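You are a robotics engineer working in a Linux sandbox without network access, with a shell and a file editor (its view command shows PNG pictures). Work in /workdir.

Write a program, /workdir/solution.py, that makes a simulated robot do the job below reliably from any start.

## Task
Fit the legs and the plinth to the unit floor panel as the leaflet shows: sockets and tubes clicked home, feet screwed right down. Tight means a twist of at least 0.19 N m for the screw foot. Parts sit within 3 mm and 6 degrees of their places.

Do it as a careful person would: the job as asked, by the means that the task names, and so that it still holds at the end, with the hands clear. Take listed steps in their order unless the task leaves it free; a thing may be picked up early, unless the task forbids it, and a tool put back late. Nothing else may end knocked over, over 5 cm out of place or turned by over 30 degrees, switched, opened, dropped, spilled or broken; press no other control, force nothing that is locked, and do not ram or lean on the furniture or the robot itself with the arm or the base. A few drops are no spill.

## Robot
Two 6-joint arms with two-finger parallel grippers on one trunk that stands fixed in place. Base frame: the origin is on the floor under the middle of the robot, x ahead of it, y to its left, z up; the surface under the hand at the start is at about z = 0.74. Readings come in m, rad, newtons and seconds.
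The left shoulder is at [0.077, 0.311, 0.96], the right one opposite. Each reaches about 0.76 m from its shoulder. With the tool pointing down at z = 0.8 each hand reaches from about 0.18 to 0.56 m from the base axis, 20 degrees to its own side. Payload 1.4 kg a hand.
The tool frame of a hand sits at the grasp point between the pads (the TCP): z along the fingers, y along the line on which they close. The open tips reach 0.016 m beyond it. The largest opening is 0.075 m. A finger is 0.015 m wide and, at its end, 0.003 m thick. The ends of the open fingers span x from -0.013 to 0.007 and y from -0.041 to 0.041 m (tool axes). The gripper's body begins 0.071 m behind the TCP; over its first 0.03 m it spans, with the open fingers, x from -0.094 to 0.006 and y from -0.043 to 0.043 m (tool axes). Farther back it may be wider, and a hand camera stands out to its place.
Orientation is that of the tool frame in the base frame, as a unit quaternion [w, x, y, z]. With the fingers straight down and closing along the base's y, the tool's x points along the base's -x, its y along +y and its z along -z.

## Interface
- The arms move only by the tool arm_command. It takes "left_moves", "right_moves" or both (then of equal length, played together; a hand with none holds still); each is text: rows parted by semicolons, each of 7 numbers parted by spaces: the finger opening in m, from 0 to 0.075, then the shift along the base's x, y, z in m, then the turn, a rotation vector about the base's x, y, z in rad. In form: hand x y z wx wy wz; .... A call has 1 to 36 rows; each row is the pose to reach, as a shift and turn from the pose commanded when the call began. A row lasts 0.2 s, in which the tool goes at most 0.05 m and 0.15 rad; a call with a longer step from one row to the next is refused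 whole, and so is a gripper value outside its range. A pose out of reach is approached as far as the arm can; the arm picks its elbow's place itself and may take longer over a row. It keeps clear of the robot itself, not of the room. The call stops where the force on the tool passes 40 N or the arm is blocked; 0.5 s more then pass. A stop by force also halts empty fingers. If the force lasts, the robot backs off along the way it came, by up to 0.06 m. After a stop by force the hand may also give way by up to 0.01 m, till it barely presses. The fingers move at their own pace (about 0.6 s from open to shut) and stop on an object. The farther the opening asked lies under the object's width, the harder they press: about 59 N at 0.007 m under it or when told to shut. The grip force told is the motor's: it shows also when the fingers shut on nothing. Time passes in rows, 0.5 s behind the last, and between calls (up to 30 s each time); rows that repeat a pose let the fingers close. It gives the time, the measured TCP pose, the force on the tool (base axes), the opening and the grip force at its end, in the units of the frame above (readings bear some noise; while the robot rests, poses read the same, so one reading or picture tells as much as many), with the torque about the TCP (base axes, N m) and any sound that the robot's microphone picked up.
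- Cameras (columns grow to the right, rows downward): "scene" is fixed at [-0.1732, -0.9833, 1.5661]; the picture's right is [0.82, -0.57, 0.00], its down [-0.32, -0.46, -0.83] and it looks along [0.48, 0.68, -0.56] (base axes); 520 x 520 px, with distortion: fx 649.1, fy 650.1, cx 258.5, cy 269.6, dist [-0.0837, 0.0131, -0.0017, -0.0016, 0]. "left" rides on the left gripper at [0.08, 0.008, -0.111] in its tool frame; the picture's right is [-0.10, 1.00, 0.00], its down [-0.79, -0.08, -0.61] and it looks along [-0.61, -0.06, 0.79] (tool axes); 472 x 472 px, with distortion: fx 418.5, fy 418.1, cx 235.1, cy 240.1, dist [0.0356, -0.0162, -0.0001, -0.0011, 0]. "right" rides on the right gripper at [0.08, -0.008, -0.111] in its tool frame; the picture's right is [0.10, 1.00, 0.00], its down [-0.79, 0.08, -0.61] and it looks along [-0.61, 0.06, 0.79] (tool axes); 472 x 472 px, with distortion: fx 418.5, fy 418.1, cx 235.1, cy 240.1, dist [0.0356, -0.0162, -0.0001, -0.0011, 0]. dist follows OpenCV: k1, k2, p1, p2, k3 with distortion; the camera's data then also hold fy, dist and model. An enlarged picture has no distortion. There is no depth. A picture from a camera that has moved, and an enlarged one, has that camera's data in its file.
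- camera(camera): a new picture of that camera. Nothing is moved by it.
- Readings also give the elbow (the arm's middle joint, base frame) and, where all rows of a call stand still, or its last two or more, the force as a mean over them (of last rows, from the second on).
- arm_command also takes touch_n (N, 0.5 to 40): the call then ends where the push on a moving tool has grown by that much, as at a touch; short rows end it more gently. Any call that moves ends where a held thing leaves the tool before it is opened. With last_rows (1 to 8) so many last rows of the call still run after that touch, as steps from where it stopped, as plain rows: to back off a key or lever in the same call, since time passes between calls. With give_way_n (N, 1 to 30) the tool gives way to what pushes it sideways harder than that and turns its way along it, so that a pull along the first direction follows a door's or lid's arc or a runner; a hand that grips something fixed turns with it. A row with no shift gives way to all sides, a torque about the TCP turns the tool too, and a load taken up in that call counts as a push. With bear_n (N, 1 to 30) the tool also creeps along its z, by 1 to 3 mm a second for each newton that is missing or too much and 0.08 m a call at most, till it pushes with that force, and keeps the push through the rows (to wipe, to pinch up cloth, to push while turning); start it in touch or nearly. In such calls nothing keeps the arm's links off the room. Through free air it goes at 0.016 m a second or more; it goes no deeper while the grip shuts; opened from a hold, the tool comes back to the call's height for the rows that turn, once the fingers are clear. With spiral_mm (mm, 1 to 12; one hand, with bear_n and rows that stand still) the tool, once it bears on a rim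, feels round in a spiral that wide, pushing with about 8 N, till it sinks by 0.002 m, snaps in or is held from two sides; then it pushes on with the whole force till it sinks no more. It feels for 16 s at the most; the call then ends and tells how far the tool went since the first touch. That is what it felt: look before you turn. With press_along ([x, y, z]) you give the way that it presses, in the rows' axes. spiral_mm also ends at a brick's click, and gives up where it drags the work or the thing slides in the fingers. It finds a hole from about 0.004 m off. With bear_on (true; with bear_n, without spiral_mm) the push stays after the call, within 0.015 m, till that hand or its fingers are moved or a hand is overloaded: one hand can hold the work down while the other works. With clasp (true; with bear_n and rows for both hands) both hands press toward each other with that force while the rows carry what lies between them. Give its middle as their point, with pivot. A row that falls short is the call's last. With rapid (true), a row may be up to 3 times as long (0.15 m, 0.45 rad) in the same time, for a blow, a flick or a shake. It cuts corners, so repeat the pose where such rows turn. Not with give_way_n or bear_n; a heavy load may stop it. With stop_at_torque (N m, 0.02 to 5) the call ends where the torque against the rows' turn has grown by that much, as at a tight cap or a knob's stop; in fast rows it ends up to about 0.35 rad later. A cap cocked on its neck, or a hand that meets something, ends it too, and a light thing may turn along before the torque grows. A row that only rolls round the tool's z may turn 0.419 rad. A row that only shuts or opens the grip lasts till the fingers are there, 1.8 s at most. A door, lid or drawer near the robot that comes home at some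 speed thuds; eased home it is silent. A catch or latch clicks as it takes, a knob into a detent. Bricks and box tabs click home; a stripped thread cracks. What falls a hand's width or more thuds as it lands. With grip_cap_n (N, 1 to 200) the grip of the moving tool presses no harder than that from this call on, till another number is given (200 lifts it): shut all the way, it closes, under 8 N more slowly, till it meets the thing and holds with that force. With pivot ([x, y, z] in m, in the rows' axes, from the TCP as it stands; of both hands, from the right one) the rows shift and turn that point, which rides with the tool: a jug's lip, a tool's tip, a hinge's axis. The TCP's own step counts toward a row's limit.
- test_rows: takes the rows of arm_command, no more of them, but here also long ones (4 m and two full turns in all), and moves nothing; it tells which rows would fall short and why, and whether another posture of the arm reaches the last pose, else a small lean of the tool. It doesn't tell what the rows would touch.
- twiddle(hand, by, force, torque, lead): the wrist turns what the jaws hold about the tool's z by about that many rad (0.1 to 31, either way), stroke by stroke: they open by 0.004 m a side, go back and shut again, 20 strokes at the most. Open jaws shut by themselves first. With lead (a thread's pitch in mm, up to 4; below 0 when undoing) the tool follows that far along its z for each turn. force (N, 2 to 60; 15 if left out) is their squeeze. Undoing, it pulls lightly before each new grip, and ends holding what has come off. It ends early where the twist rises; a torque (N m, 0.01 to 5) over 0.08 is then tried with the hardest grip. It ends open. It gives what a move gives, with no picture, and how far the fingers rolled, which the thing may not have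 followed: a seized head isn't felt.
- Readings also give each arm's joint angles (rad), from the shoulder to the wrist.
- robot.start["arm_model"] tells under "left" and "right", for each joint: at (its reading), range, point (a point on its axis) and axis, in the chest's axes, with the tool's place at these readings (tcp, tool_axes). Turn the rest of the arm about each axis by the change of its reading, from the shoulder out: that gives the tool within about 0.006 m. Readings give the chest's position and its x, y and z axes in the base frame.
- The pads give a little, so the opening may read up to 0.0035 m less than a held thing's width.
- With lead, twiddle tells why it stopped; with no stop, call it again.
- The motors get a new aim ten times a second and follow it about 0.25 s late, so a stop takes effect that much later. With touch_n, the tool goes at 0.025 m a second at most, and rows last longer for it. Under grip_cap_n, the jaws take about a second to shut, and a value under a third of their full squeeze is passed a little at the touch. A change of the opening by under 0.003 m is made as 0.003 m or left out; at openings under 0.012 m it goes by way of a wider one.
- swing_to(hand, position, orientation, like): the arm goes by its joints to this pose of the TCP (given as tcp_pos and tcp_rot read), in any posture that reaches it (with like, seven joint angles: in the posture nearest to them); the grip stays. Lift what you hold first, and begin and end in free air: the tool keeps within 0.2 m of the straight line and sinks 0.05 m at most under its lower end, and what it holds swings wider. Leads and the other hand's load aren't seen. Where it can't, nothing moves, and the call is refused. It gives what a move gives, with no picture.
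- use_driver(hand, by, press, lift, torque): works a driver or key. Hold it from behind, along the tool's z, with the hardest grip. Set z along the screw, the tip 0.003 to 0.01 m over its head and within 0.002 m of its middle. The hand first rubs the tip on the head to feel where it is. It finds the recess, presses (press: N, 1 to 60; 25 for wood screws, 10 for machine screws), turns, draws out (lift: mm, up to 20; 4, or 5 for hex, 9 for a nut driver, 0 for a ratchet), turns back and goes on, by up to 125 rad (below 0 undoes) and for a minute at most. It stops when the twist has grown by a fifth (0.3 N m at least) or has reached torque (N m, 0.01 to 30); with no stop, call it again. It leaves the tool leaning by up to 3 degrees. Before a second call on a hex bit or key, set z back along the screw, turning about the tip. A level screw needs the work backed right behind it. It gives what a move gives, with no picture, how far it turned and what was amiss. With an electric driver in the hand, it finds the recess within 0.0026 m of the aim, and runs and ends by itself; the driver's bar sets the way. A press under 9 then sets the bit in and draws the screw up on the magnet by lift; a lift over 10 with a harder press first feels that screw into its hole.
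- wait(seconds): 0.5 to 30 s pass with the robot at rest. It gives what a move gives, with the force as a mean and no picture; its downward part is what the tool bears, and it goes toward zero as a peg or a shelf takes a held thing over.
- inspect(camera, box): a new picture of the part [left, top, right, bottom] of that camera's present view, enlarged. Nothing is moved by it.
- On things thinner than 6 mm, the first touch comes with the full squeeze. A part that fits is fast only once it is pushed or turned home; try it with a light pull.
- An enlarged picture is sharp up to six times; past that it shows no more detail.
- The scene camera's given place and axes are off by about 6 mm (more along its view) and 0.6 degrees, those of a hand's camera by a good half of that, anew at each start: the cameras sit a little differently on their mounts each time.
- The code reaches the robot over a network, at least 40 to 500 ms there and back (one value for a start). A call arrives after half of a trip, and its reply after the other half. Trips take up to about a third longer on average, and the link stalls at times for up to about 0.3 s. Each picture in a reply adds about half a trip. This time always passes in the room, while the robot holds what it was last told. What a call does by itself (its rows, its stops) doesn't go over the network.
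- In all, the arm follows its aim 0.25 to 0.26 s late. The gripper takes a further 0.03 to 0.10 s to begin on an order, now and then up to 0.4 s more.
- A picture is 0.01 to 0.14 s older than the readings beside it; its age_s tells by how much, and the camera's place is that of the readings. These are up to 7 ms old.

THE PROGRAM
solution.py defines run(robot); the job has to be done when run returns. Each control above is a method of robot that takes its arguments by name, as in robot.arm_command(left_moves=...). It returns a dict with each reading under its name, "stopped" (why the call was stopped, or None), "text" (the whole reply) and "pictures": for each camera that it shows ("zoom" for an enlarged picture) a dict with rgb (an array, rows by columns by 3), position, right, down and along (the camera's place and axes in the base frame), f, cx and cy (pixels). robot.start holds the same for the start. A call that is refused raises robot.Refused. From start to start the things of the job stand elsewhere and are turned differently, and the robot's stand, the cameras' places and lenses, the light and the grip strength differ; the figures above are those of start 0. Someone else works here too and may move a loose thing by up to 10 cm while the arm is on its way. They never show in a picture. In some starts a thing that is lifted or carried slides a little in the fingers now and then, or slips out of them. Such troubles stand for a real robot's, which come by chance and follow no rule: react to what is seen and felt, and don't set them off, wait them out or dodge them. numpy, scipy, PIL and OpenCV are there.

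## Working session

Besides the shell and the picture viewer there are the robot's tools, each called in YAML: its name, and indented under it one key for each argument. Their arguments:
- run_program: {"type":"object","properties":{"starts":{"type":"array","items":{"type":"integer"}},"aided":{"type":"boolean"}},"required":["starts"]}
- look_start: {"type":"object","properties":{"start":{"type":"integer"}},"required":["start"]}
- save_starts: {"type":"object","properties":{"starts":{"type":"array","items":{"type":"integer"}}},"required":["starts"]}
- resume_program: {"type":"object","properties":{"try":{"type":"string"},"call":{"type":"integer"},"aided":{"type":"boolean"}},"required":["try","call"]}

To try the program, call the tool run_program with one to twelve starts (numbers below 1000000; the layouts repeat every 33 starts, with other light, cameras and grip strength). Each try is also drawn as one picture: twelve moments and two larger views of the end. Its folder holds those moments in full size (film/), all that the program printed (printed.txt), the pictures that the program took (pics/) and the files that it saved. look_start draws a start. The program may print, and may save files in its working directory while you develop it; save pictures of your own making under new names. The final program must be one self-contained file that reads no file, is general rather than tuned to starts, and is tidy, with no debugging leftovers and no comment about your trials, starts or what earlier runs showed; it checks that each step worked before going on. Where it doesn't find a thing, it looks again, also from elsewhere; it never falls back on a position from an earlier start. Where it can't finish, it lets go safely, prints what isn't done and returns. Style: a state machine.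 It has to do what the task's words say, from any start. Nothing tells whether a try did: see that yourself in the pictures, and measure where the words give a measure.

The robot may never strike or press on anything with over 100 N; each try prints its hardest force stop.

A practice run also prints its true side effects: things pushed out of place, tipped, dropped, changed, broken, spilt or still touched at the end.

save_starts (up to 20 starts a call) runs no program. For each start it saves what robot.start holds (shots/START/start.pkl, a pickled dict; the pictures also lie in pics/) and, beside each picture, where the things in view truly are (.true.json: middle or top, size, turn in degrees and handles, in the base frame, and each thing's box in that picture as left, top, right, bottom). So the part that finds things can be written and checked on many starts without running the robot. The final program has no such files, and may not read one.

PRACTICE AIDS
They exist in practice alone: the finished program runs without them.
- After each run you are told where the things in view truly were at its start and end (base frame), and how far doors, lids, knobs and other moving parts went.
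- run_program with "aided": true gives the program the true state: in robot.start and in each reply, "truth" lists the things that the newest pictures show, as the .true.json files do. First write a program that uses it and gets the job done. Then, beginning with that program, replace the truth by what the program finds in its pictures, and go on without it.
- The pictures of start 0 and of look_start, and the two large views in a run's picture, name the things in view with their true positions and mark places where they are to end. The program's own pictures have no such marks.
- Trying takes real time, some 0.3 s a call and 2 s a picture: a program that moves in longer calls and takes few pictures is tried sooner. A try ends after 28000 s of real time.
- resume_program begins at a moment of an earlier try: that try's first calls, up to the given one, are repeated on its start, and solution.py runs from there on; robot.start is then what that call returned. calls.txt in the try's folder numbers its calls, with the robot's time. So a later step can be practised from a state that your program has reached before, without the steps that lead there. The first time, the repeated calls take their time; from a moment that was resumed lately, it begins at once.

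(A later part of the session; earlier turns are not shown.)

View /tmp/a.png

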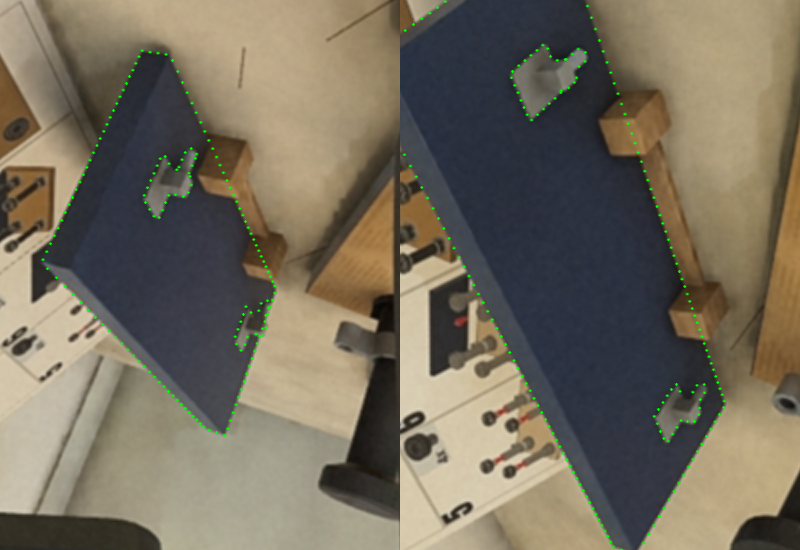

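```bash
cd /workdir && wc -l src/*.py && ls runs | tail -5 && ls runs/029_start0 | head -50
```

```text
    21 src/00_head.py
    83 src/10_geometry.py
   190 src/20_arm.py
    86 src/30_things.py
   271 src/40_vision.py
   168 src/45_finding.py
   117 src/50_planner.py
   134 src/55_grips.py
   176 src/60_rig.py
    81 src/65_calibration.py
   234 src/70_handling.py
    90 src/75_screwing.py
   218 src/80_plinth.py
   180 src/90_job.py
  2049 total
024_start0
025_start0
026_start0
027_start0
029_start0
calls.txt
ck_0747_choose.pkl
ck_0769_choose.pkl
ck_0814_choose.pkl
ck_0856_choose.pkl
ck_0901_choose.pkl
ck_0903_recover.pkl
ck_0908_survey.pkl
ck_0934_choose.pkl
ck_0937_recover.pkl
film
film.png
log.pkl
pics
printed.txt
solution.py
trace.txt
v_0747_wide0.pkl
v_0747_wide1.pkl
v_0747_wide2.pkl
v_0749_relocate.pkl
v_0757_hand.pkl
v_0759_base.pkl
v_0759_hand.pkl
v_0759_panel.pkl
v_0772_foot.pkl
v_0813_wide0.pkl
v_0813_wide1.pkl
v_0816_relocate.pkl
v_0822_hand.pkl
v_0824_base.pkl
v_0824_hand.pkl
v_0824_panel.pkl
v_0859_foot.pkl
v_0900_wide0.pkl
v_0900_wide1.pkl
v_0903_relocate.pkl
v_0908_wide0.pkl
v_0908_wide1.pkl
v_0937_relocate.pkl
```

```bash
cd /workdir && cat src/00_head.py src/10_geometry.py src/20_arm.py src/30_things.py
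```

```text
"""Fits the legs and the plinth to the unit floor panel, in the order of the leaflet."""
import itertools

import cv2
import numpy as np
from scipy.optimize import least_squares
from scipy.spatial.transform import Rotation

cv2.setNumThreads(1)
DEG = np.pi / 180
UP = np.array([0.0, 0.0, 1.0])
TABLE = 0.74
CHANCE = np.random.default_rng(0)


class Setback(Exception):
    """A step did not work; where: the place at which things are no longer as they were believed to be."""

    def __init__(self, why, where=None):
        super().__init__(why)
        self.where = where
# ---------------------------------------------------------------- poses (4 x 4, singly or stacked)

def shift(x=0.0, y=0.0, z=0.0):
    pose = np.tile(np.eye(4), np.broadcast(x, y, z).shape + (1, 1))
    pose[..., 0, 3], pose[..., 1, 3], pose[..., 2, 3] = x, y, z
    return pose


def spin(axis, angle):
    i, j = {"x": (1, 2), "y": (2, 0), "z": (0, 1)}[axis]
    pose = np.tile(np.eye(4), np.shape(angle) + (1, 1))
    pose[..., i, i] = pose[..., j, j] = np.cos(angle)
    pose[..., j, i] = np.sin(angle)
    pose[..., i, j] = -np.sin(angle)
    return pose


def inverse(pose):
    return np.linalg.inv(pose)


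def place(pose, points):
    return points @ np.swapaxes(pose[..., :3, :3], -1, -2) + pose[..., None, :3, 3]


def origin(pose):
    return pose[..., :3, 3]


def axis_of(pose, axis):
    return pose[..., :3, "xyz".index(axis)]


def heading(pose):
    return np.arctan2(pose[..., 1, 0], pose[..., 0, 0])


def lean_of(pose):
    return np.arccos(np.clip(pose[..., 2, 2], -1, 1))


def moved(pose, by):
    pose = pose.copy()
    pose[..., :3, 3] += by
    return pose


def twisted(pose, twist, pivot):
    """The pose turned about the pivot by twist[3:] and shifted by twist[:3]."""
    turn = Rotation.from_rotvec(twist[3:]).as_matrix()
    change = shift(*(pivot + twist[:3] - turn @ pivot))
    change[:3, :3] = turn
    return change @ pose


def between(start, end):
    """Shift and rotation vector that lead from one pose to another."""
    turn = end[..., :3, :3] @ np.swapaxes(start[..., :3, :3], -1, -2)
    return np.concatenate([origin(end) - origin(start), Rotation.from_matrix(turn).as_rotvec()], -1)


def glide(start, end, step=0.01):
    """Poses along the straight way from start to end, without the start."""
    twist = between(start, end)
    count = int(max(norm(twist[:3]), 0.25 * norm(twist[3:])) / step) + 1
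    return np.array([twisted(start, twist * k / count, origin(start)) for k in range(1, count + 1)])


def norm(vectors):
    return np.linalg.norm(vectors, axis=-1)


def wrapped(angle):
    return (angle + np.pi) % (2 * np.pi) - np.pi


def grid(*values):
    return [v.ravel() for v in np.meshgrid(*values, indexing="ij")]


def pointing(yaw, tilt):
    """Tool axes with the fingers down, tilted away from the hand camera, then turned by yaw."""
    return spin("z", yaw) @ spin("y", np.pi - np.asarray(tilt))
# ---------------------------------------------------------------- the arms

UPPER_ARM = 0.264
FOREARM = np.array([0.245, 0.06])
WRIST = 0.074
HAND = shift(0.1663, 0, -0.044) @ spin("y", np.pi / 2)
LOWEST = np.array([-2.0, -1.0, -1.5, -1.536, -1.536, -2.059])
HIGHEST = np.array([2.0, 2.0, 1.45, 1.536, 1.536, 2.059])
STIFFNESS = np.array([80.0, 80.0, 80.0, 10.0, 10.0, 10.0])
OPEN = 0.075


class Arm:
    """Kinematics of one arm, and the gap between its readings, its commands and where it truly is.

    The links lie off the readings by an offset, by sag under their weight and by play in the gears.
    The readings trail the commands by up to a dead band; lag says how much of it (-1 to 1) is taken up, and more
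    than that is a push on something. push is the force and torque that the tool is to put on what it touches.
    """

    GEAR_PLAY = np.array([0.14, 0.09, 0.03, 0.0, 0.07, 0.02]) * DEG
    LOAD_FRICTION = np.array([0, 0.11, 0.06, 0, 0, 0])

    def __init__(self, name, start):
        self.name = name
        self.side = 1 if name == "left" else -1
        self.base = np.array([0.06, 0.3 * self.side, 0.96])
        self.offset = np.zeros(6)
        self.flex = np.array([0.05, 0.05, 0.05, 1.0, 0.7, 0.7]) * DEG
        self.friction = np.array([0.38, 0.75, 0.85, 0.9, 0.72, 0.78]) * DEG
        self.lag = np.zeros(6)
        self.opening = OPEN
        self.load, self.held_width = None, 0.0
        self.push = None
        self.note(start)
        self.given_mount = inverse(self.forward(self.read)) @ camera_pose(start["pictures"][name])
        self.mount = self.given_mount

    def note(self, reply):
        q = reply[self.name + "_joint angles"]
        self.read = np.array([-self.side * q[0], q[1], q[3] - np.pi / 2, q[4],
                              self.side * (q[5] - np.pi / 2), -self.side * q[6]])
        self.force = np.array(reply[self.name + "_force"])
        self.torque = np.array(reply[self.name + "_ft_torque"])
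        self.width = reply[self.name + "_gripper_width"]

    def links(self, joints):
        """The frames behind each joint, and the tool's."""
        q = np.moveaxis(joints, -1, 0)
        steps = [shift(*self.base) @ spin("z", q[0]), shift(0.02) @ spin("y", q[1]),
                 shift(z=UPPER_ARM) @ spin("y", q[2]), shift(FOREARM[0], 0, FOREARM[1]) @ spin("y", q[3]),
                 shift(WRIST) @ spin("z", q[4]), spin("x", q[5]), HAND]
        return list(itertools.accumulate(steps, np.matmul))

    def forward(self, joints):
        return self.links(joints)[-1]

    def solve(self, tool):
        """Joint angles for tool poses, and how far (rad) they keep from all limits; below 0: out of reach."""
        wrist = tool @ inverse(HAND)
        x, y, z = np.moveaxis(origin(wrist) - self.base, -1, 0)
        swing = np.arctan2(y, x)
        m = spin("z", -swing) @ wrist
        pitch = np.arctan2(-m[..., 2, 0], m[..., 0, 0])
        pitch = np.where(pitch < -2, pitch + 2 * np.pi, pitch)
        out, rise = np.hypot(x, y) - 0.02 - WRIST * np.cos(pitch), z + WRIST * np.sin(pitch)
        span, fore = np.hypot(out, rise), norm(FOREARM)
        at_shoulder = np.arccos(np.clip((UPPER_ARM ** 2 + span ** 2 - fore ** 2) / (2 * UPPER_ARM * span), -1, 1))
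        at_wrist = np.arccos(np.clip((fore ** 2 + span ** 2 - UPPER_ARM ** 2) / (2 * fore * span), -1, 1))
        shoulder = np.pi / 2 - np.arctan2(rise, out) - at_shoulder
        slope = np.arctan2(FOREARM[1], FOREARM[0]) - np.arctan2(rise, out) + at_wrist
        joints = np.stack([swing, shoulder, slope - shoulder, pitch - slope, np.arcsin(np.clip(m[..., 1, 0], -1, 1)),
                           np.arctan2(-m[..., 1, 2], m[..., 1, 1])], -1)
        read = joints - self.offset
        room = np.minimum(read - LOWEST, HIGHEST - read).min(-1)
        room = np.minimum(room, 1.4 - np.abs(joints[..., 4]))
        return joints, np.minimum(room, 8 * (UPPER_ARM + fore - span))

    def gravity(self, joints):
        links = self.links(joints)
        weights = [(origin(links[2]), 1.15), (origin(links[3]), 0.75), (origin(links[4]), 0.55),
                   (origin(links[5]) + 0.06 * axis_of(links[5], "x"), 0.7)]
        moments = [sum(np.sum(axis_of(links[j], axis) * np.cross(at - origin(links[j]), -9.81 * mass * UP), -1)
                       for at, mass in weights[min(max(j - 1, 0), 3):]) for j, axis in enumerate("zyyyzx")]
        return np.stack(moments, -1)

    def moments(self, joints, push):
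        """The joint torques that make the tool push with a force and a torque."""
        links = self.links(joints)
        return np.stack([np.sum(axis_of(link, axis) * (np.cross(origin(links[-1]) - origin(link), push[:3]) + push[3:]), -1)
                         for link, axis in zip(links, "zyyyzx")], -1)

    def bias(self, joints):
        return self.offset + self.flex * self.gravity(joints)

    def band(self, joints):
        return self.friction * (1 + self.LOAD_FRICTION * np.abs(self.gravity(joints)))

    def slack(self, lag):
        return -self.GEAR_PLAY * np.clip(lag, -1, 1)

    def true(self, read, lag):
        strain = self.flex * STIFFNESS * self.band(read) * (lag - np.clip(lag, -1.3, 1.3))
        return read + self.bias(read + self.offset) + self.slack(lag) - strain

    @property
    def joints(self):
        return self.true(self.read, self.lag)

    @property
    def tool(self):
        return self.forward(self.joints)

    @property
    def aim(self):
        """The command that stands."""
        return self.read + self.lag * self.band(self.read)

    @property
    def span(self):
        """How far the fingers will be apart."""
        return self.width if self.load else self.opening

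    def aims(self, path):
        """Commands that take the links along a path of true joint angles, and the lag at each."""
        joints = np.vstack([self.joints, path])
        wanted = joints - self.bias(joints)
        lags = [np.clip(self.lag, -1.3, 1.3)]
        for step in np.diff(wanted, axis=0):
            lags.append(np.clip(lags[-1] + step / (0.08 * DEG), np.minimum(lags[-1], -1), np.maximum(lags[-1], 1)))
        lags = np.array(lags)
        aims = wanted - self.slack(lags) + lags * self.band(wanted)
        if self.push is not None:
            aims += (1 / STIFFNESS + self.flex) * self.moments(joints, self.push)
        aims[0] = self.aim
        return aims, lags

    def observe(self, reply, aim, lag):
        """Takes the readings after a command, and learns the dead bands from joints that turned round."""
        before, lag_before = self.read, self.lag
        self.note(reply)
        if aim is None:
            self.lag = np.zeros(6)
            return
        went, seen = self.read - before, (aim - self.read) / self.band(self.read)
        if self.push is not None:
            self.lag = seen
            return
        dragged = (np.abs(went) > 0.3 * DEG) & (np.abs(lag) > 0.95)
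        turned = dragged & (np.abs(went) > DEG) & (lag * lag_before < -0.7)
        far = min(1.0, 0.3 + np.abs(went).max() / (15 * DEG))
        self.friction = self.friction * (1 + (0.2 - 0.12 * far) * turned * np.clip((np.abs(seen) - 1) / 2, -0.3, 0.3))
        self.lag = np.clip(seen + far * dragged * (np.sign(lag) - seen), -1.3, 1.3)


def drive(robot, paths, hold=2, **options):
    """Sends arms along paths of true joint angles (of equal length) and returns the last reply."""
    plans = {arm: np.hstack(arm.aims(np.atleast_2d(path))) for arm, path in paths.items()}
    needs = []
    for arm, plan in plans.items():
        tools = arm.forward(plan[:, :6])
        steps = between(tools[:-1], tools[1:])
        needs += [norm(steps[:, :3]) / 0.045, norm(steps[:, 3:]) / 0.135]
    counts = np.max(needs, 0).astype(int) + 1
    ticks = np.concatenate([[0]] + [k + np.arange(1, n + 1) / n for k, n in enumerate(counts)] + [[len(counts)] * hold])
    plans = {arm: np.array([np.interp(ticks, np.arange(len(plan)), column) for column in plan.T]).T
             for arm, plan in plans.items()}
    for first in range(0, len(ticks) - 1, 36):
        last = min(first + 36, len(ticks) - 1)
        moves = {}
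        for arm, plan in plans.items():
            tools = arm.forward(plan[first:last + 1, :6])
            moves[arm.name + "_moves"] = as_rows(arm.opening, between(tools[0], tools[1:]))
        reply = robot.arm_command(**moves, **options)
        unknown = reply["stopped"] or "out of reach" in reply["text"] or "bear_n" in options
        for arm, plan in plans.items():
            arm.observe(reply, None if unknown else plan[last, :6], plan[last, 6:])
        if reply["stopped"]:
            break
    return reply


def as_rows(opening, twists):
    return "; ".join(" ".join(f"{value:.5f}" for value in (opening, *twist)) for twist in twists)


def camera_pose(picture):
    pose = shift(*picture["position"])
    pose[:3, :3] = Rotation.from_matrix(np.c_[picture["right"], picture["down"], picture["along"]]).as_matrix()
    return pose
# ---------------------------------------------------------------- the things, as sets of convex pieces

class Piece:
    """A box in the frame of its thing, given in mm."""

    def __init__(self, xs, ys, zs):
        bounds = np.array([xs, ys, zs]) / 1000
        self.centre, self.half = bounds.mean(1), np.abs(bounds[:, 1] - bounds[:, 0]) / 2
        self.corners = self.skin = self.centre + self.half * list(itertools.product((-1, 1), repeat=3))

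    def beyond(self, offset):
        return offset - self.half

    def distance(self, points):
        beyond = self.beyond(np.abs(points - self.centre))
        return norm(np.maximum(beyond, 0)) + np.minimum(beyond.max(-1), 0)


class Drum(Piece):
    """An upright cylinder; foot and crown say how far in and how far along its two rims are cut back."""

    def __init__(self, radius, low, high, x=0, y=0, foot=(0.6, 0.6), crown=(0.6, 0.6)):
        super().__init__((x - radius, x + radius), (y - radius, y + radius), (low, high))
        around = np.c_[np.cos(np.arange(40) * np.pi / 20), np.sin(np.arange(40) * np.pi / 20)]
        rings = [(radius - foot[0], low), (radius, low + foot[1]), (radius, high - crown[1]), (radius - crown[0], high)]
        self.corners = np.vstack([np.c_[r * around + (x, y), np.full(40, z)] for r, z in rings]) / 1000
        self.skin = self.corners[40:120:5]

    def beyond(self, offset):
        return np.stack([norm(offset[..., :2]) - self.half[0], offset[..., 2] - self.half[2]], -1)


class Kind:
    """A sort of thing. looks: the parts of it whose outlines show in pictures; rests: the tilts at which it lies still."""

    def __init__(self, name, tone, pieces, rests=(0,), looks=None):
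        self.name, self.tone, self.pieces, self.rests, self.looks = name, tone, pieces, rests, looks or [self]
        self.corners = np.vstack([piece.corners for piece in pieces])
        self.middle = (self.corners.min(0) + self.corners.max(0)) / 2
        self.radius = norm(self.corners - self.middle).max()
        self.skin = np.vstack([piece.skin for piece in pieces])

    def resting(self, x, y, floor, yaw=0.0, tilt=0.0):
        """The pose on a floor, with the middle over x, y."""
        pose = spin("z", yaw) @ spin("y", tilt) @ shift(*-self.middle)
        return moved(pose, (x, y, floor - place(pose, self.corners)[:, 2].min()))


class Thing:
    def __init__(self, kind, pose):
        self.kind, self.pose = kind, pose
        self.seat, self.home, self.turned, self.vote = None, False, 0.0, 0.0

    @property
    def middle(self):
        return place(self.pose, self.kind.middle[None])[0]


# Panel: origin in the middle of its top, y to the plinth side. Socket: origin under the flange. Tube: origin at the
# closed end. Foot: origin at the end of the thread. Clip: origin under the ring, y to the eye. Plinth: origin in the
# middle of its face's lower edge, pins toward -y.
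HOLES = np.array([(-0.105, 0.048, 0), (0.105, 0.048, 0), (-0.105, -0.075, 0), (0.105, -0.075, 0)])
HOLE_RADIUS = 0.0075
PANEL = Kind("panel", "wood", [Piece((-150, 150), (-115, 115), (-18, 0))])
SOCKET = Kind("socket", "black", [Drum(7, -12, 0), Drum(28, 0, 3.2, foot=(0, 0), crown=(0, 0)),
                                  Drum(21.1, 3, 24, crown=(1, 1))], (0, 30, 109, 180))
TUBE = Kind("tube", "black", [Drum(16, 0, 100)], (0, 90))
FOOT = Kind("foot", "black", [Drum(11.9, 0, 16, foot=(1.8, 1.8)), Drum(16, 16, 27),
                              Drum(27.2, 26.5, 40, foot=(0.2, 0.2), crown=(7, 1.6))], (0, 59, 90, 180))
CLIP = Kind("clip", "grey", [Drum(20.8, 0, 16, foot=(0.2, 0.2), crown=(0.2, 0.2)), Piece((-5, 5), (19, 31), (0, 16)),
                             Drum(7.75, 0, 16, y=37, foot=(0.2, 0.2), crown=(0.2, 0.2))])
BRACKETS = Kind("brackets", "pale", [piece for x in (-105, 105) for piece in (
    Piece((x - 11, x + 11), (-1.5, 0), (38, 64)), Piece((x - 4.8, x + 4.8), (-14.3, 0), (41.5, 51)),
    Drum(3, 26.3, 42, x, -9.5, foot=(1.2, 1.5)))])
BOARD = Kind("board", "navy", [Piece((-150, 150), (0, 16), (0, 120))])
PLINTH = Kind("plinth", "navy", BOARD.pieces + BRACKETS.pieces, looks=[BOARD, BRACKETS])
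# How high over the panel each part sits when it is home, and how far it has then gone in.
SEATS = {SOCKET: (0.0, 0.012), TUBE: (0.0048, 0.0192), CLIP: (0.024, 0.0808), FOOT: (0.0888, 0.016)}
THREAD_LENGTH, THREAD_PITCH = 0.009, 0.003
PLINTH_SEAT = shift(y=0.0945)
PLATFORM = Kind("platform", None, [Piece((-110, 165), (-425, 425), (700, 835)), Drum(35, 830, 1600, x=-70),
                                   Drum(55, 830, 1000, 60, -300), Drum(55, 830, 1000, 60, 300)])
UNSEEN = Kind("unseen things", None, [Piece((150, 1100), (-800, 800), (700, 885)), Piece((640, 1100), (-800, 800), (700, 1100))])
UNSEEN_WALL = Kind("unseen wall", None, [Piece((-400, 1100), (590, 800), (700, 1600))])
ROOM = Kind("walls and leaflet", None, [Piece((-900, 700), (745, 900), (0, 900)), Piece((520, 700), (-900, 900), (0, 900)),
                                        Piece((295, 520), (-230, 230), (0, 80)), Piece((335, 520), (-230, 230), (0, 330))])
```

```bash
cd /workdir && cat src/40_vision.py src/45_finding.py
```

```text
# ---------------------------------------------------------------- pictures

FINGER = np.array([(0.005, 0.0, 0.0165), (-0.011, 0.0, 0.0165), (0.005, 0.004, 0.0165), (-0.011, 0.004, 0.0165),
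                   (0.008, 0.0, -0.071), (-0.066, 0.0, -0.071), (0.008, 0.028, -0.071), (-0.066, 0.028, -0.071)])
PALM = Piece((-94, 10), (-70, 70), (-101, -62)).corners


class View:
    """An undistorted picture with its camera's true pose; for a hand camera also what the hand hides."""

    def __init__(self, picture, arm=None, cast=0.3):
        self.rgb = cv2.GaussianBlur(np.ascontiguousarray(picture["rgb"][..., :3]), (0, 0), 0.7)
        self.focal, self.centre = picture["f"], np.array([picture["cx"], picture["cy"]])
        self.size = np.array(self.rgb.shape[1::-1])
        self.white = np.percentile(self.rgb[::4, ::4, :2].mean(-1), 90)
        self.pose, self.arm, self.cast = camera_pose(picture), arm, cast
        if arm:
            self.read = arm.solve(self.pose @ inverse(arm.given_mount))[0]
            self.lag, self.width = arm.lag.copy(), arm.width
            self.aim()

    def aim(self):
        self.tool = self.arm.forward(self.arm.true(self.read, self.lag))
        self.pose = self.tool @ self.arm.mount

    def project(self, points):
        seen = (points - origin(self.pose)) @ self.pose[:3, :3]
        return self.centre + self.focal * seen[..., :2] / np.maximum(seen[..., 2:], 0.01)

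    def ground(self, pixels, height):
        rays = np.c_[(pixels - self.centre) / self.focal, np.ones(len(pixels))] @ self.pose[:3, :3].T
        return origin(self.pose) + rays * (height - self.pose[2, 3]) / np.minimum(rays[:, 2:], -0.01)

    def sample(self, pixels, image=None, outside=0):
        image, pixels = self.rgb if image is None else image, pixels.astype(np.float32)
        return cv2.remap(image, pixels[..., 0], pixels[..., 1], cv2.INTER_LINEAR, borderValue=outside)

    def tones(self, rgb):
        """Brightness (the table has about 1) and warmth (the table has about 0, wood 0.45) of colours."""
        rgb = rgb.astype(np.float32)
        return (rgb[..., 0] + rgb[..., 1]) / (2 * self.white), np.log((rgb[..., 0] + 3) / (rgb[..., 2] + 3)) - self.cast

    def evidence(self, rgb, tone):
        """From 1 for colours of that tone to -1 for others."""
        light, warmth = self.tones(rgb)
        if tone == "navy":
            return np.clip(6 * (-0.55 - warmth), -1, 1)
        if tone == "black":
            return np.clip(np.minimum(8 * (0.47 - light), 10 * np.minimum(0.2 - warmth, warmth + 0.6)), -1, 1)
        table = np.median(np.append(warmth[(light > 0.6) & (np.abs(warmth) < 0.2)], 0))
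        return np.clip(np.minimum(20 * np.minimum(table - 0.07 - warmth, warmth + 0.55), 10 * (light - 0.3)), -1, 1)

    def paint(self, mask, corners):
        hull = cv2.convexHull(np.clip(self.project(corners), -2e4, 2e4).astype(np.float32))
        cv2.fillConvexPoly(mask, np.round(hull * 16).astype(np.int32), 255, shift=4)

    def silhouette(self, things):
        mask = np.zeros(self.rgb.shape[:2], np.uint8)
        for thing in things:
            if (thing.middle - origin(self.pose)) @ axis_of(self.pose, "z") > 0.03:
                for piece in thing.kind.pieces:
                    self.paint(mask, place(thing.pose, piece.corners))
        return mask

    def hidden(self, things=(), margin=4):
        """Where the hand, or one of the things, covers the picture."""
        mask = self.silhouette(things)
        if self.arm:
            finger = FINGER + (0, self.width / 2, 0)
            for corners in (finger, finger * (1, -1, 1), PALM):
                self.paint(mask, place(self.tool, corners))
        return cv2.dilate(mask, np.ones((2 * margin + 1,) * 2, np.uint8))

    def would_show(self, pose, points, things):
        """Which points a picture like this one would show from another camera pose, with the things in the way."""
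        pixels = self.project(place(self.pose @ inverse(pose), points))
        free = self.sample(pixels[None], self.hidden(margin=12), 255)[0] == 0
        free &= np.all((pixels > 15) & (pixels < self.size - 15), 1)
        lines = points[free, None] + np.linspace(0.05, 0.6, 24)[:, None] * (origin(pose) - points[free, None])
        for thing in things:
            local = place(inverse(thing.pose), lines.reshape(-1, 3)).reshape(lines.shape)
            clear = np.min([piece.distance(local) for piece in thing.kind.pieces], 0).min(1) > 0.008
            free[free], lines = clear, lines[clear]
        return free

    def outline(self, kind, pose, spacing=4):
        """Points (thing's frame) on the silhouette, their outward normals in the picture, and the edges' tones."""
        if kind.tone == "wood":
            return self.board_outline(kind, pose)
        if len(kind.looks) > 1:
            return [np.concatenate(column) for column in zip(*[self.outline(part, pose) for part in kind.looks])]
        points, normals = [], []
        for piece in kind.pieces:
            pixels = self.project(place(pose, piece.corners))
            ring = cv2.convexHull(pixels.astype(np.float32), clockwise=False, returnPoints=False)[:, 0]
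            ring = np.append(ring, ring[0])
            sides = np.diff(pixels[ring], axis=0)
            run = np.append(0, np.cumsum(norm(sides)))
            marks = np.arange(spacing / 2, run[-1], max(spacing, run[-1] / 160))
            points.append(np.array([np.interp(marks, run, column) for column in piece.corners[ring].T]).T)
            sides = sides[np.searchsorted(run, marks) - 1]
            normals.append(sides[:, ::-1] * (1, -1) / norm(sides)[:, None])
        points, normals = np.vstack(points), np.vstack(normals)
        beside = self.project(place(pose, points)) + 2.5 * normals
        free = self.sample(beside[None], self.silhouette([Thing(kind, pose)]), 255)[0] == 0
        return points[free], normals[free], np.full(free.sum(), kind.tone)

    def board_outline(self, kind, pose):
        """The top edges of a wooden board, and the rims of the panel's holes."""
        half, eye = kind.pieces[0].half, place(inverse(pose), origin(self.pose)[None])[0]
        points, along, outward, tones = [], [], [], []
        for axis, sign in itertools.product((0, 1), (1, -1)):
            out, run = sign * np.eye(3)[axis], np.eye(3)[1 - axis]
            beyond = eye @ out - half[axis]
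            banded = kind is PANEL and out[1] > 0
            if banded or not 0 < beyond < 0.03:
                points += list(out * half + np.linspace(-0.96, 0.96, 40)[:, None] * run * half)
                along, outward = along + [run] * 40, outward + [out] * 40
                tones += ["crease" if banded or beyond > 0 else "wood"] * 40
        for hole, angle in itertools.product(HOLES if kind is PANEL else (), np.arange(20) * np.pi / 10):
            spoke = np.array([np.cos(angle), np.sin(angle), 0])
            points.append(hole + HOLE_RADIUS * spoke)
            along, outward, tones = along + [np.cross(UP, spoke)], outward + [-spoke], tones + ["hole"]
        points = np.array(points)
        pixels, ahead, outside = (self.project(place(pose, points + 1e-4 * np.array(step))) for step in (0, along, outward))
        normals = (ahead - pixels)[:, ::-1] * (1, -1)
        normals *= (np.sign(np.sum((outside - pixels) * normals, 1)) / (norm(normals) + 1e-12))[:, None]
        return points, normals, np.array(tones)

    def edges(self, pixels, normals, tones, reach, hidden):
        """How far along each normal an edge of that tone lies, and whether there is one within reach."""
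        pitch = max(0.5, reach / 20)
        steps = pitch * np.arange(-int(reach / pitch) - 7, int(reach / pitch) + 8)
        lines = pixels[:, None] + steps[:, None] * normals[:, None]
        light, warmth = self.tones(self.sample(lines))
        covered = self.sample(lines, hidden, 255) > 0
        tint = light * (1 - np.exp(-warmth))
        light_in, warm_in, light_out, warm_out = light[:, :-12], warmth[:, :-12], light[:, 12:], warmth[:, 12:]
        dark_in, navy_out = (light_in < 0.5) & (warm_in < 0.15), (warm_out < warm_in - 0.2) & (warm_out < -0.4)
        styles = [(["black"], -light / 0.04, dark_in & (light_out > 1.3 * light_in)),
                  (["black"], tint / 0.06, dark_in & (warm_in > -0.5) & navy_out),
                  (["wood"], tint / 0.04, (warm_in > 0.25) & (warm_out < warm_in - 0.15) & (light_out > 0.4)),
                  (["crease", "hole"] if reach <= 8 else ["crease"], light / 0.05, warm_in > 0.25),
                  (["grey"], -tint / 0.015, (warm_in < -0.07) & (warm_in > -0.55) & (warm_out > warm_in + 0.07)),
                  (["grey", "pale"], light / 0.04, (warm_in < 0) & (warm_out < warm_in - 0.08) & (warm_out < -0.3)),
                  (["navy"], -light / 0.05, (warm_in < -0.2) & (warm_out > np.maximum(warm_in + 0.12, -0.35)))]
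        score = np.zeros(light_in.shape)
        for names, signal, likely in styles:
            score = np.maximum(score, (signal[:, 4:-8] - signal[:, 8:-4]) * likely * np.isin(tones, names)[:, None])
        score[covered[:, :-12] | covered[:, 12:] | covered[:, 6:-6]] = 0
        steps, rows = steps[6:-6], np.arange(len(pixels))
        best = np.argmax(score * np.exp(-0.5 * (steps / reach) ** 2), 1).clip(1, len(steps) - 2)
        before, peak, after = score[rows, best - 1], score[rows, best], score[rows, best + 1]
        fine = np.clip(0.5 * (before - after) / np.minimum(before - 2 * peak + after, -1e-9), -1, 1)
        offsets = steps[best] + pitch * fine
        return offsets, (peak > 1) & (np.abs(offsets) < reach), ~covered[:, len(steps) // 2 + 6]


class Fit:
    """The pose at which a thing's outline lies on the edges in some views.

    spread: how far the start pose may be off, as shifts along and turns about the base's axes at the pivot.
    """

    def __init__(self, views, kind, start, spread, reaches=(12, 6, 3, 2), others=(), pivot=None):
        pivot = Thing(kind, start).middle if pivot is None else pivot
        spread, twist = np.array(spread, float), np.zeros(6)
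        masks = [view.hidden(others) for view in views]
        self.pose, self.matched, self.share, self.information = start, 0, 0.0, np.zeros((6, 6))
        for reach in reaches:
            slopes, misses, shown = [np.zeros((0, 6))], [np.zeros(0)], 0
            for view, mask in zip(views, masks):
                points, normals, tones = view.outline(kind, self.pose)
                if len(points):
                    points = place(self.pose, points)
                    offsets, found, visible = view.edges(view.project(points), normals, tones, reach, mask)
                    slopes.append(self.slopes(view, points, normals, pivot + twist[:3])[found])
                    misses.append(offsets[found])
                    shown += visible.sum()
            slopes, misses, step = np.vstack(slopes) * spread, np.concatenate(misses), np.zeros(6)
            scale = 0.3 + reach / 6
            for _ in range(4):
                weights = 0.25 / (scale ** 2 + (misses - slopes @ step) ** 2)
                normal = slopes.T @ (slopes * weights[:, None])
                step = np.linalg.solve(normal + np.eye(6), slopes.T @ (weights * misses) - twist / (spread + 1e-12))
            self.pose = twisted(self.pose, step * spread, pivot + twist[:3])
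            twist += step * spread
            self.matched = int(np.sum(np.abs(misses - slopes @ step) < 1.2))
            self.share, self.shown = self.matched / max(shown, 20), shown
            self.information = normal / (np.outer(spread, spread) + 1e-24)
            self.doubt = np.sqrt(np.diag(np.linalg.inv(normal + np.eye(6)))) * spread

    @staticmethod
    def slopes(view, points, normals, pivot):
        """How far the points move along their normals in the picture, for each part of a twist."""
        seen = (points - origin(view.pose)) @ view.pose[:3, :3]
        push = np.c_[normals, -np.sum(normals * seen[:, :2], 1) / seen[:, 2]] * view.focal / seen[:, 2:]
        push = push @ view.pose[:3, :3].T
        return np.c_[push, np.cross(points - pivot, push)]


def best_fit(view, kind, start, spread, others=(), pivot=None):
    """A Fit from close by, unless one from farther off explains clearly more of the picture."""
    near = Fit([view], kind, start, spread, (8, 4, 2, 2), others, pivot)
    far = [Fit([view], kind, start, 2.5 * np.array(spread), reaches + (16, 10, 6, 3, 2), others, pivot)
           for reaches in ((24,), (48, 36, 24))]
    return max([near] + far, key=lambda fit: fit.matched + 10 * (fit is near))


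class Map:
    """A raster at some height over the table, onto which views are laid as if all they show lay at that height."""

    def __init__(self, cell, height, middle=(0.53, 0.0), half=(0.38, 0.8)):
        self.cell, self.height = cell, height
        self.xs, self.ys = (middle[k] + cell * np.arange(-round(half[k] / cell), round(half[k] / cell) + 1) for k in (0, 1))
        self.points = np.stack(np.meshgrid(self.xs, self.ys, height, indexing="ij"), -1)[:, :, 0]

    def lay(self, view, things=()):
        """The colours, and what is in sight."""
        pixels = view.project(self.points)
        return view.sample(pixels), view.sample(pixels, view.hidden(things), 255) == 0

    def shadow(self, view, things):
        """What the things cover, seen from the view."""
        mask, eye = np.zeros(self.points.shape[:2], np.uint8), origin(view.pose)
        for thing in things:
            for piece in thing.kind.pieces:
                rays = place(thing.pose, piece.corners) - eye
                cells = (eye + rays * (self.height - eye[2]) / np.minimum(rays[:, 2:], -0.01) - self.points[0, 0]) / self.cell
                hull = cv2.convexHull(np.ascontiguousarray(cells[:, 1::-1], np.float32))
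                cv2.fillConvexPoly(mask, np.round(hull * 16).astype(np.int32), 1, shift=4)
        return mask

    def match(self, evidence, half, turns):
        """Score and pose of the rectangle that has most evidence inside and least around it."""
        count = int((norm(half) + 0.02) / self.cell)
        x, y = np.meshgrid(*[self.cell * np.arange(-count, count + 1)] * 2, indexing="ij")
        best = (-np.inf, None)
        for turn in turns:
            beyond = np.maximum(np.abs(x * np.cos(turn) + y * np.sin(turn)) - half[0],
                                np.abs(y * np.cos(turn) - x * np.sin(turn)) - half[1])
            inside, rim = beyond < 0, (beyond > 0) & (beyond < 0.015)
            stencil = (0.7 * inside / inside.sum() - 0.3 * rim / rim.sum()).astype(np.float32)
            scores = cv2.filter2D(evidence.astype(np.float32), -1, stencil, borderType=cv2.BORDER_CONSTANT)
            i, j = np.unravel_index(np.argmax(scores), scores.shape)
            if scores[i, j] > best[0]:
                best = (scores[i, j], shift(self.xs[i], self.ys[j]) @ spin("z", turn))
        return best

    def wood(self, views, things=()):
        """From 1 where the views show wood to -1 where they show bare table."""
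        total, count = 0.0, 0.01
        for view in views:
            rgb, seen = self.lay(view, things)
            light, warmth = view.tones(rgb)
            telling = seen & (light > 0.35) & (warmth > -0.12)
            total, count = total + telling * np.clip((warmth - 0.22) * 8, -1, 1), count + telling
        return total / count


def colour_cast(views):
    """How warm the bare table looks to the camera of these views."""
    table, tones = Map(0.008, TABLE, (0.5, 0), (0.16, 0.5)), []
    for view in views:
        rgb, seen = table.lay(view)
        light, warmth = view.tones(rgb)
        tones.append(warmth[seen & (light > 0.55)] + view.cast)
    tones = np.concatenate(tones)
    levels = np.arange(-0.3, 0.9, 0.01)
    near = [np.mean(np.abs(tones[:, None] - levels - above) < within, 0) for above, within in ((0, 0.04), (0.47, 0.12))]
    return float(levels[np.argmax(near[0] * (near[1] + 0.02))])
# ---------------------------------------------------------------- finding the loose things

SEARCHES = {"navy": (0.007, (0.06,), [PLINTH]), "black": (0.0025, (0.018, 0.07), [SOCKET, TUBE, FOOT]),
            "grey": (0.002, (0.011,), [CLIP])}
CLIP_HOLE = Kind("hole", None, [Drum(15, 14, 16)])


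def find_boards(views, area, panel):
    """The wooden holders beside the panel, as boxes."""
    table = Map(0.004, TABLE + 0.02, *area)
    beside = PANEL.pieces[0].distance(place(inverse(panel), table.points)) > 0.008
    wood = cv2.morphologyEx((beside & (table.wood(views) > 0.2)).astype(np.uint8), cv2.MORPH_OPEN, np.ones((3, 3)))
    boards = []
    for contour in cv2.findContours(wood, cv2.RETR_EXTERNAL, cv2.CHAIN_APPROX_SIMPLE)[0]:
        (column, row), (wide, long), angle = cv2.minAreaRect(contour)
        x, y = 500 * table.cell * (np.array([long, wide]) + 1)
        if x * y > 400 and max(x, y) < 120:
            kind = Kind("holder", "wood", [Piece((-x, x), (-y, y), (-22, 0 if min(x, y) > 55 else 10))])
            pose = shift(table.xs[0] + row * table.cell, table.ys[0] + column * table.cell, TABLE + 0.022)
            boards.append(Thing(kind, pose @ spin("z", -angle * DEG)))
    return boards


def in_front(things, view, point):
    """The things, other than boards, that may hide the point in the view or be taken for what stands there."""
    eye = origin(view.pose)
    return [thing for thing in things if thing.kind.tone in ("black", "grey") or thing.kind is PLATFORM
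            or thing.kind is PLINTH and norm(thing.middle - eye) < norm(point - eye) + 0.05]


def spots_of(tone, views, area, things):
    """Points at which most views show that tone, the clearest first."""
    cell, heights, _ = SEARCHES[tone]
    spots = []
    for height in heights:
        table, total, count = Map(1.6 * cell, TABLE + height, *area), 0.0, 1.0
        for view in views:
            rgb, seen = table.lay(view, in_front(things, view, origin(view.pose)))
            weight = seen * np.minimum(0.45 / norm(table.points - origin(view.pose)), 1.3) ** 3
            total, count = total + weight * view.evidence(rgb, tone), count + weight
        votes = (total / count).astype(np.float32)
        votes = cv2.GaussianBlur(np.maximum(votes, 0), (0, 0), 3.5 if tone == "grey" else 2)
        peaks = (votes == cv2.dilate(votes, np.ones((11, 11)))) & (votes > (0.08 if tone == "grey" else 0.3))
        spots += list(zip(votes[peaks], table.points[peaks]))
    return [point for _, point in sorted(spots, key=lambda spot: -spot[0])]


def best_views(views, points, things, count=5):
    """The nearest views that show most of the points, from different sides."""
    solid, middle = [thing for thing in things if thing.kind is PLINTH], points.mean(0)
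    shares = [view.would_show(view.pose, points, solid).mean() for view in views]
    chosen, rays = [], []
    for share, view in sorted(zip(shares, views), key=lambda pair: norm(middle - origin(pair[1].pose)) - 0.5 * pair[0]):
        ray = (middle - origin(view.pose)) / norm(middle - origin(view.pose))
        if len(chosen) < count and share > 0.4 and all(ray @ other < np.cos(8 * DEG) for other in rays):
            chosen, rays = chosen + [view], rays + [ray]
    return chosen


def floors_at(point, things):
    """The heights of what a thing near the point may lie on: the table, or the top of a board."""
    floors, inside = [], False
    for board in (thing for thing in things if thing.kind.tone == "wood"):
        beyond = np.max(np.abs(place(inverse(board.pose), point[None])[0, :2]) - board.kind.pieces[0].half[:2])
        floors, inside = floors + [board.pose[2, 3]] * int(beyond < 0.01), inside or beyond < -0.02
    return floors + [TABLE] * (not inside)


def guesses(kind, point, floors):
    """The ways in which a thing of that kind may lie at the point, each as a list of its turns."""
    for floor, tilt in itertools.product(floors, kind.rests):
        turns = {PLINTH: range(-140, -39, 5), CLIP: range(0, 360, 15)}.get(kind, [0])
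        if tilt % 180:
            turns = range(0, 180, 12) if kind is TUBE else range(0, 360, 20)
        yield [Thing(kind, kind.resting(*point[:2], floor, turn * DEG, tilt * DEG)) for turn in turns]
        if floor > TABLE and not tilt and kind in (SOCKET, FOOT):
            yield [Thing(kind, kind.resting(*point[:2], floor - 2 * kind.pieces[0].half[2]))]


def freedom(thing, far=0.01):
    """How far a thing that lies still may be off its pose, for a Fit."""
    turns = thing.kind.tone != "black" or 0.2 < lean_of(thing.pose) < np.pi - 0.2
    return [far, far, 0.002, 0.015, 0.015, 0.12 * turns]


def agreement(thing, views, things):
    """The share of a thing's outline that lies on edges in the views, each of which may be a little off."""
    fits = [Fit([view], thing.kind, thing.pose, [0.004, 0.004, 0.002] + [0.01] * 3, (14, 8, 4, 3),
                in_front(things, view, thing.middle)) for view in views]
    return sum(fit.matched for fit in fits) / max(sum(fit.shown for fit in fits), 80)


def identify(tone, point, views, things):
    """The thing of that tone at the point, and how well it agrees with the views."""
    cell, _, kinds = SEARCHES[tone]
    views = best_views(views, point + cell * np.array(list(itertools.product((-6, 6), (-14, 0, 14), (0,)))), things)
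    patch, layers = Map(cell, point[2], point, (48 * cell,) * 2), []
    for view in views:
        rgb, seen = patch.lay(view, in_front(things, view, point))
        layers.append(np.pad(seen * view.evidence(rgb, tone), 14).astype(np.float32))
    leeway = np.ones((2 * round(0.005 / cell) + 1,) * 2)

    def matched(guess):
        scores = 0.0
        for view, layer in zip(views, layers):
            stencil = patch.shadow(view, [guess]).astype(np.float32)
            if guess.kind is CLIP:
                stencil *= 1 - patch.shadow(view, [Thing(CLIP_HOLE, guess.pose)])
            slant = (view.pose[2, 3] - point[2]) / norm(origin(view.pose) - point)
            own = slant * cv2.matchTemplate(layer, stencil, cv2.TM_CCORR)
            scores = scores + 0.2 * own + 0.8 * cv2.dilate(own, leeway)
        by = (np.array(np.unravel_index(np.argmax(scores), scores.shape)) - 14) * cell
        return scores.max(), Thing(guess.kind, moved(guess.pose, (*by, 0)))

    ranked = []
    for kind in kinds * (len(views) > 1):
        for turns in guesses(kind, point, floors_at(point, things)):
            ranked += sorted(map(matched, turns), key=lambda entry: -entry[0])[:1 + (len(kinds) == 1)]
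    ranked.sort(key=lambda entry: -entry[0])
    best = (0.0, None)
    for score, thing in ranked[:5]:
        if score > max(0.85 * ranked[0][0], 30):
            near = [other for other in things if other.kind.tone == "black" and norm(other.middle - point) < 0.2]
            reaches = (40, 30, 20, 14, 10, 6) if thing.kind is PLINTH else (10, 6)
            thing.pose = Fit(views, thing.kind, thing.pose, freedom(thing, 4 * cell), reaches, near).pose
            best = max(best, (agreement(thing, views, things) * score / ranked[0][0], thing), key=lambda b: b[0])
    return best


def overlaps(thing, things):
    points = place(thing.pose, np.array([piece.centre for piece in thing.kind.pieces]))
    return any(piece.distance(place(inverse(other.pose), points)).min() < 0.006
               for other in things if other.kind.tone in ("black", "grey", "navy") for piece in other.kind.pieces)


def find_things(views, area, known, wanted):
    """The things in an area (middle and half size) beside the known ones; wanted: at most so many of each kind."""
    found = []
    for tone, (_, _, kinds) in SEARCHES.items():
        def lacking(kind):
            return wanted.get(kind, 0) > sum(thing.kind is kind for thing in found)

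        for least in (0.75, 0.6, 0.3 if tone == "navy" else 0.42):
            for point in spots_of(tone, views, area, known + found)[:24] if any(map(lacking, kinds)) else ():
                if any(map(lacking, kinds)) and not overlaps(Thing(CLIP_HOLE, shift(*point - 0.015 * UP)), known + found):
                    quality, thing = identify(tone, point, views, known + found)
                    if quality > least and lacking(thing.kind) and not overlaps(thing, known + found):
                        found.append(thing)
    return found


def tell_ends(tube, views, things):
    """Votes on which end of the tube is the open one, dark inside. Returns whether its pose had to be reversed."""
    inside = 0.004 * np.column_stack(grid(range(-2, 3), range(-2, 3), [0]))
    for view, (sign, length) in itertools.product(views, ((1, 0.1), (-1, 0.0))):
        end = origin(tube.pose @ shift(z=length))
        ray = origin(view.pose) - end
        facing = sign * ray @ axis_of(tube.pose, "z") / norm(ray)
        if facing > 0.3 and view.would_show(view.pose, end[None], things)[0]:
            fit = Fit([view], TUBE, tube.pose, [0.004, 0.004, 0.002, 0.02, 0.02, 0.02], (14, 8, 4, 2))
            light = view.tones(view.sample(view.project(place(fit.pose @ shift(z=length), inside))[None]))[0]
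            darkness = np.clip((0.13 - np.percentile(light, 30)) / 0.04, -0.5, 1)
            tube.vote += sign * darkness * facing / norm(ray) * (fit.share > 0.5)
    say("  ends", tube.middle.round(2), round(tube.vote, 1))  # dev
    reversed_ = tube.vote < 0
    if reversed_:
        tube.pose, tube.vote = tube.pose @ shift(z=0.1) @ spin("x", np.pi), -tube.vote
    return reversed_
```

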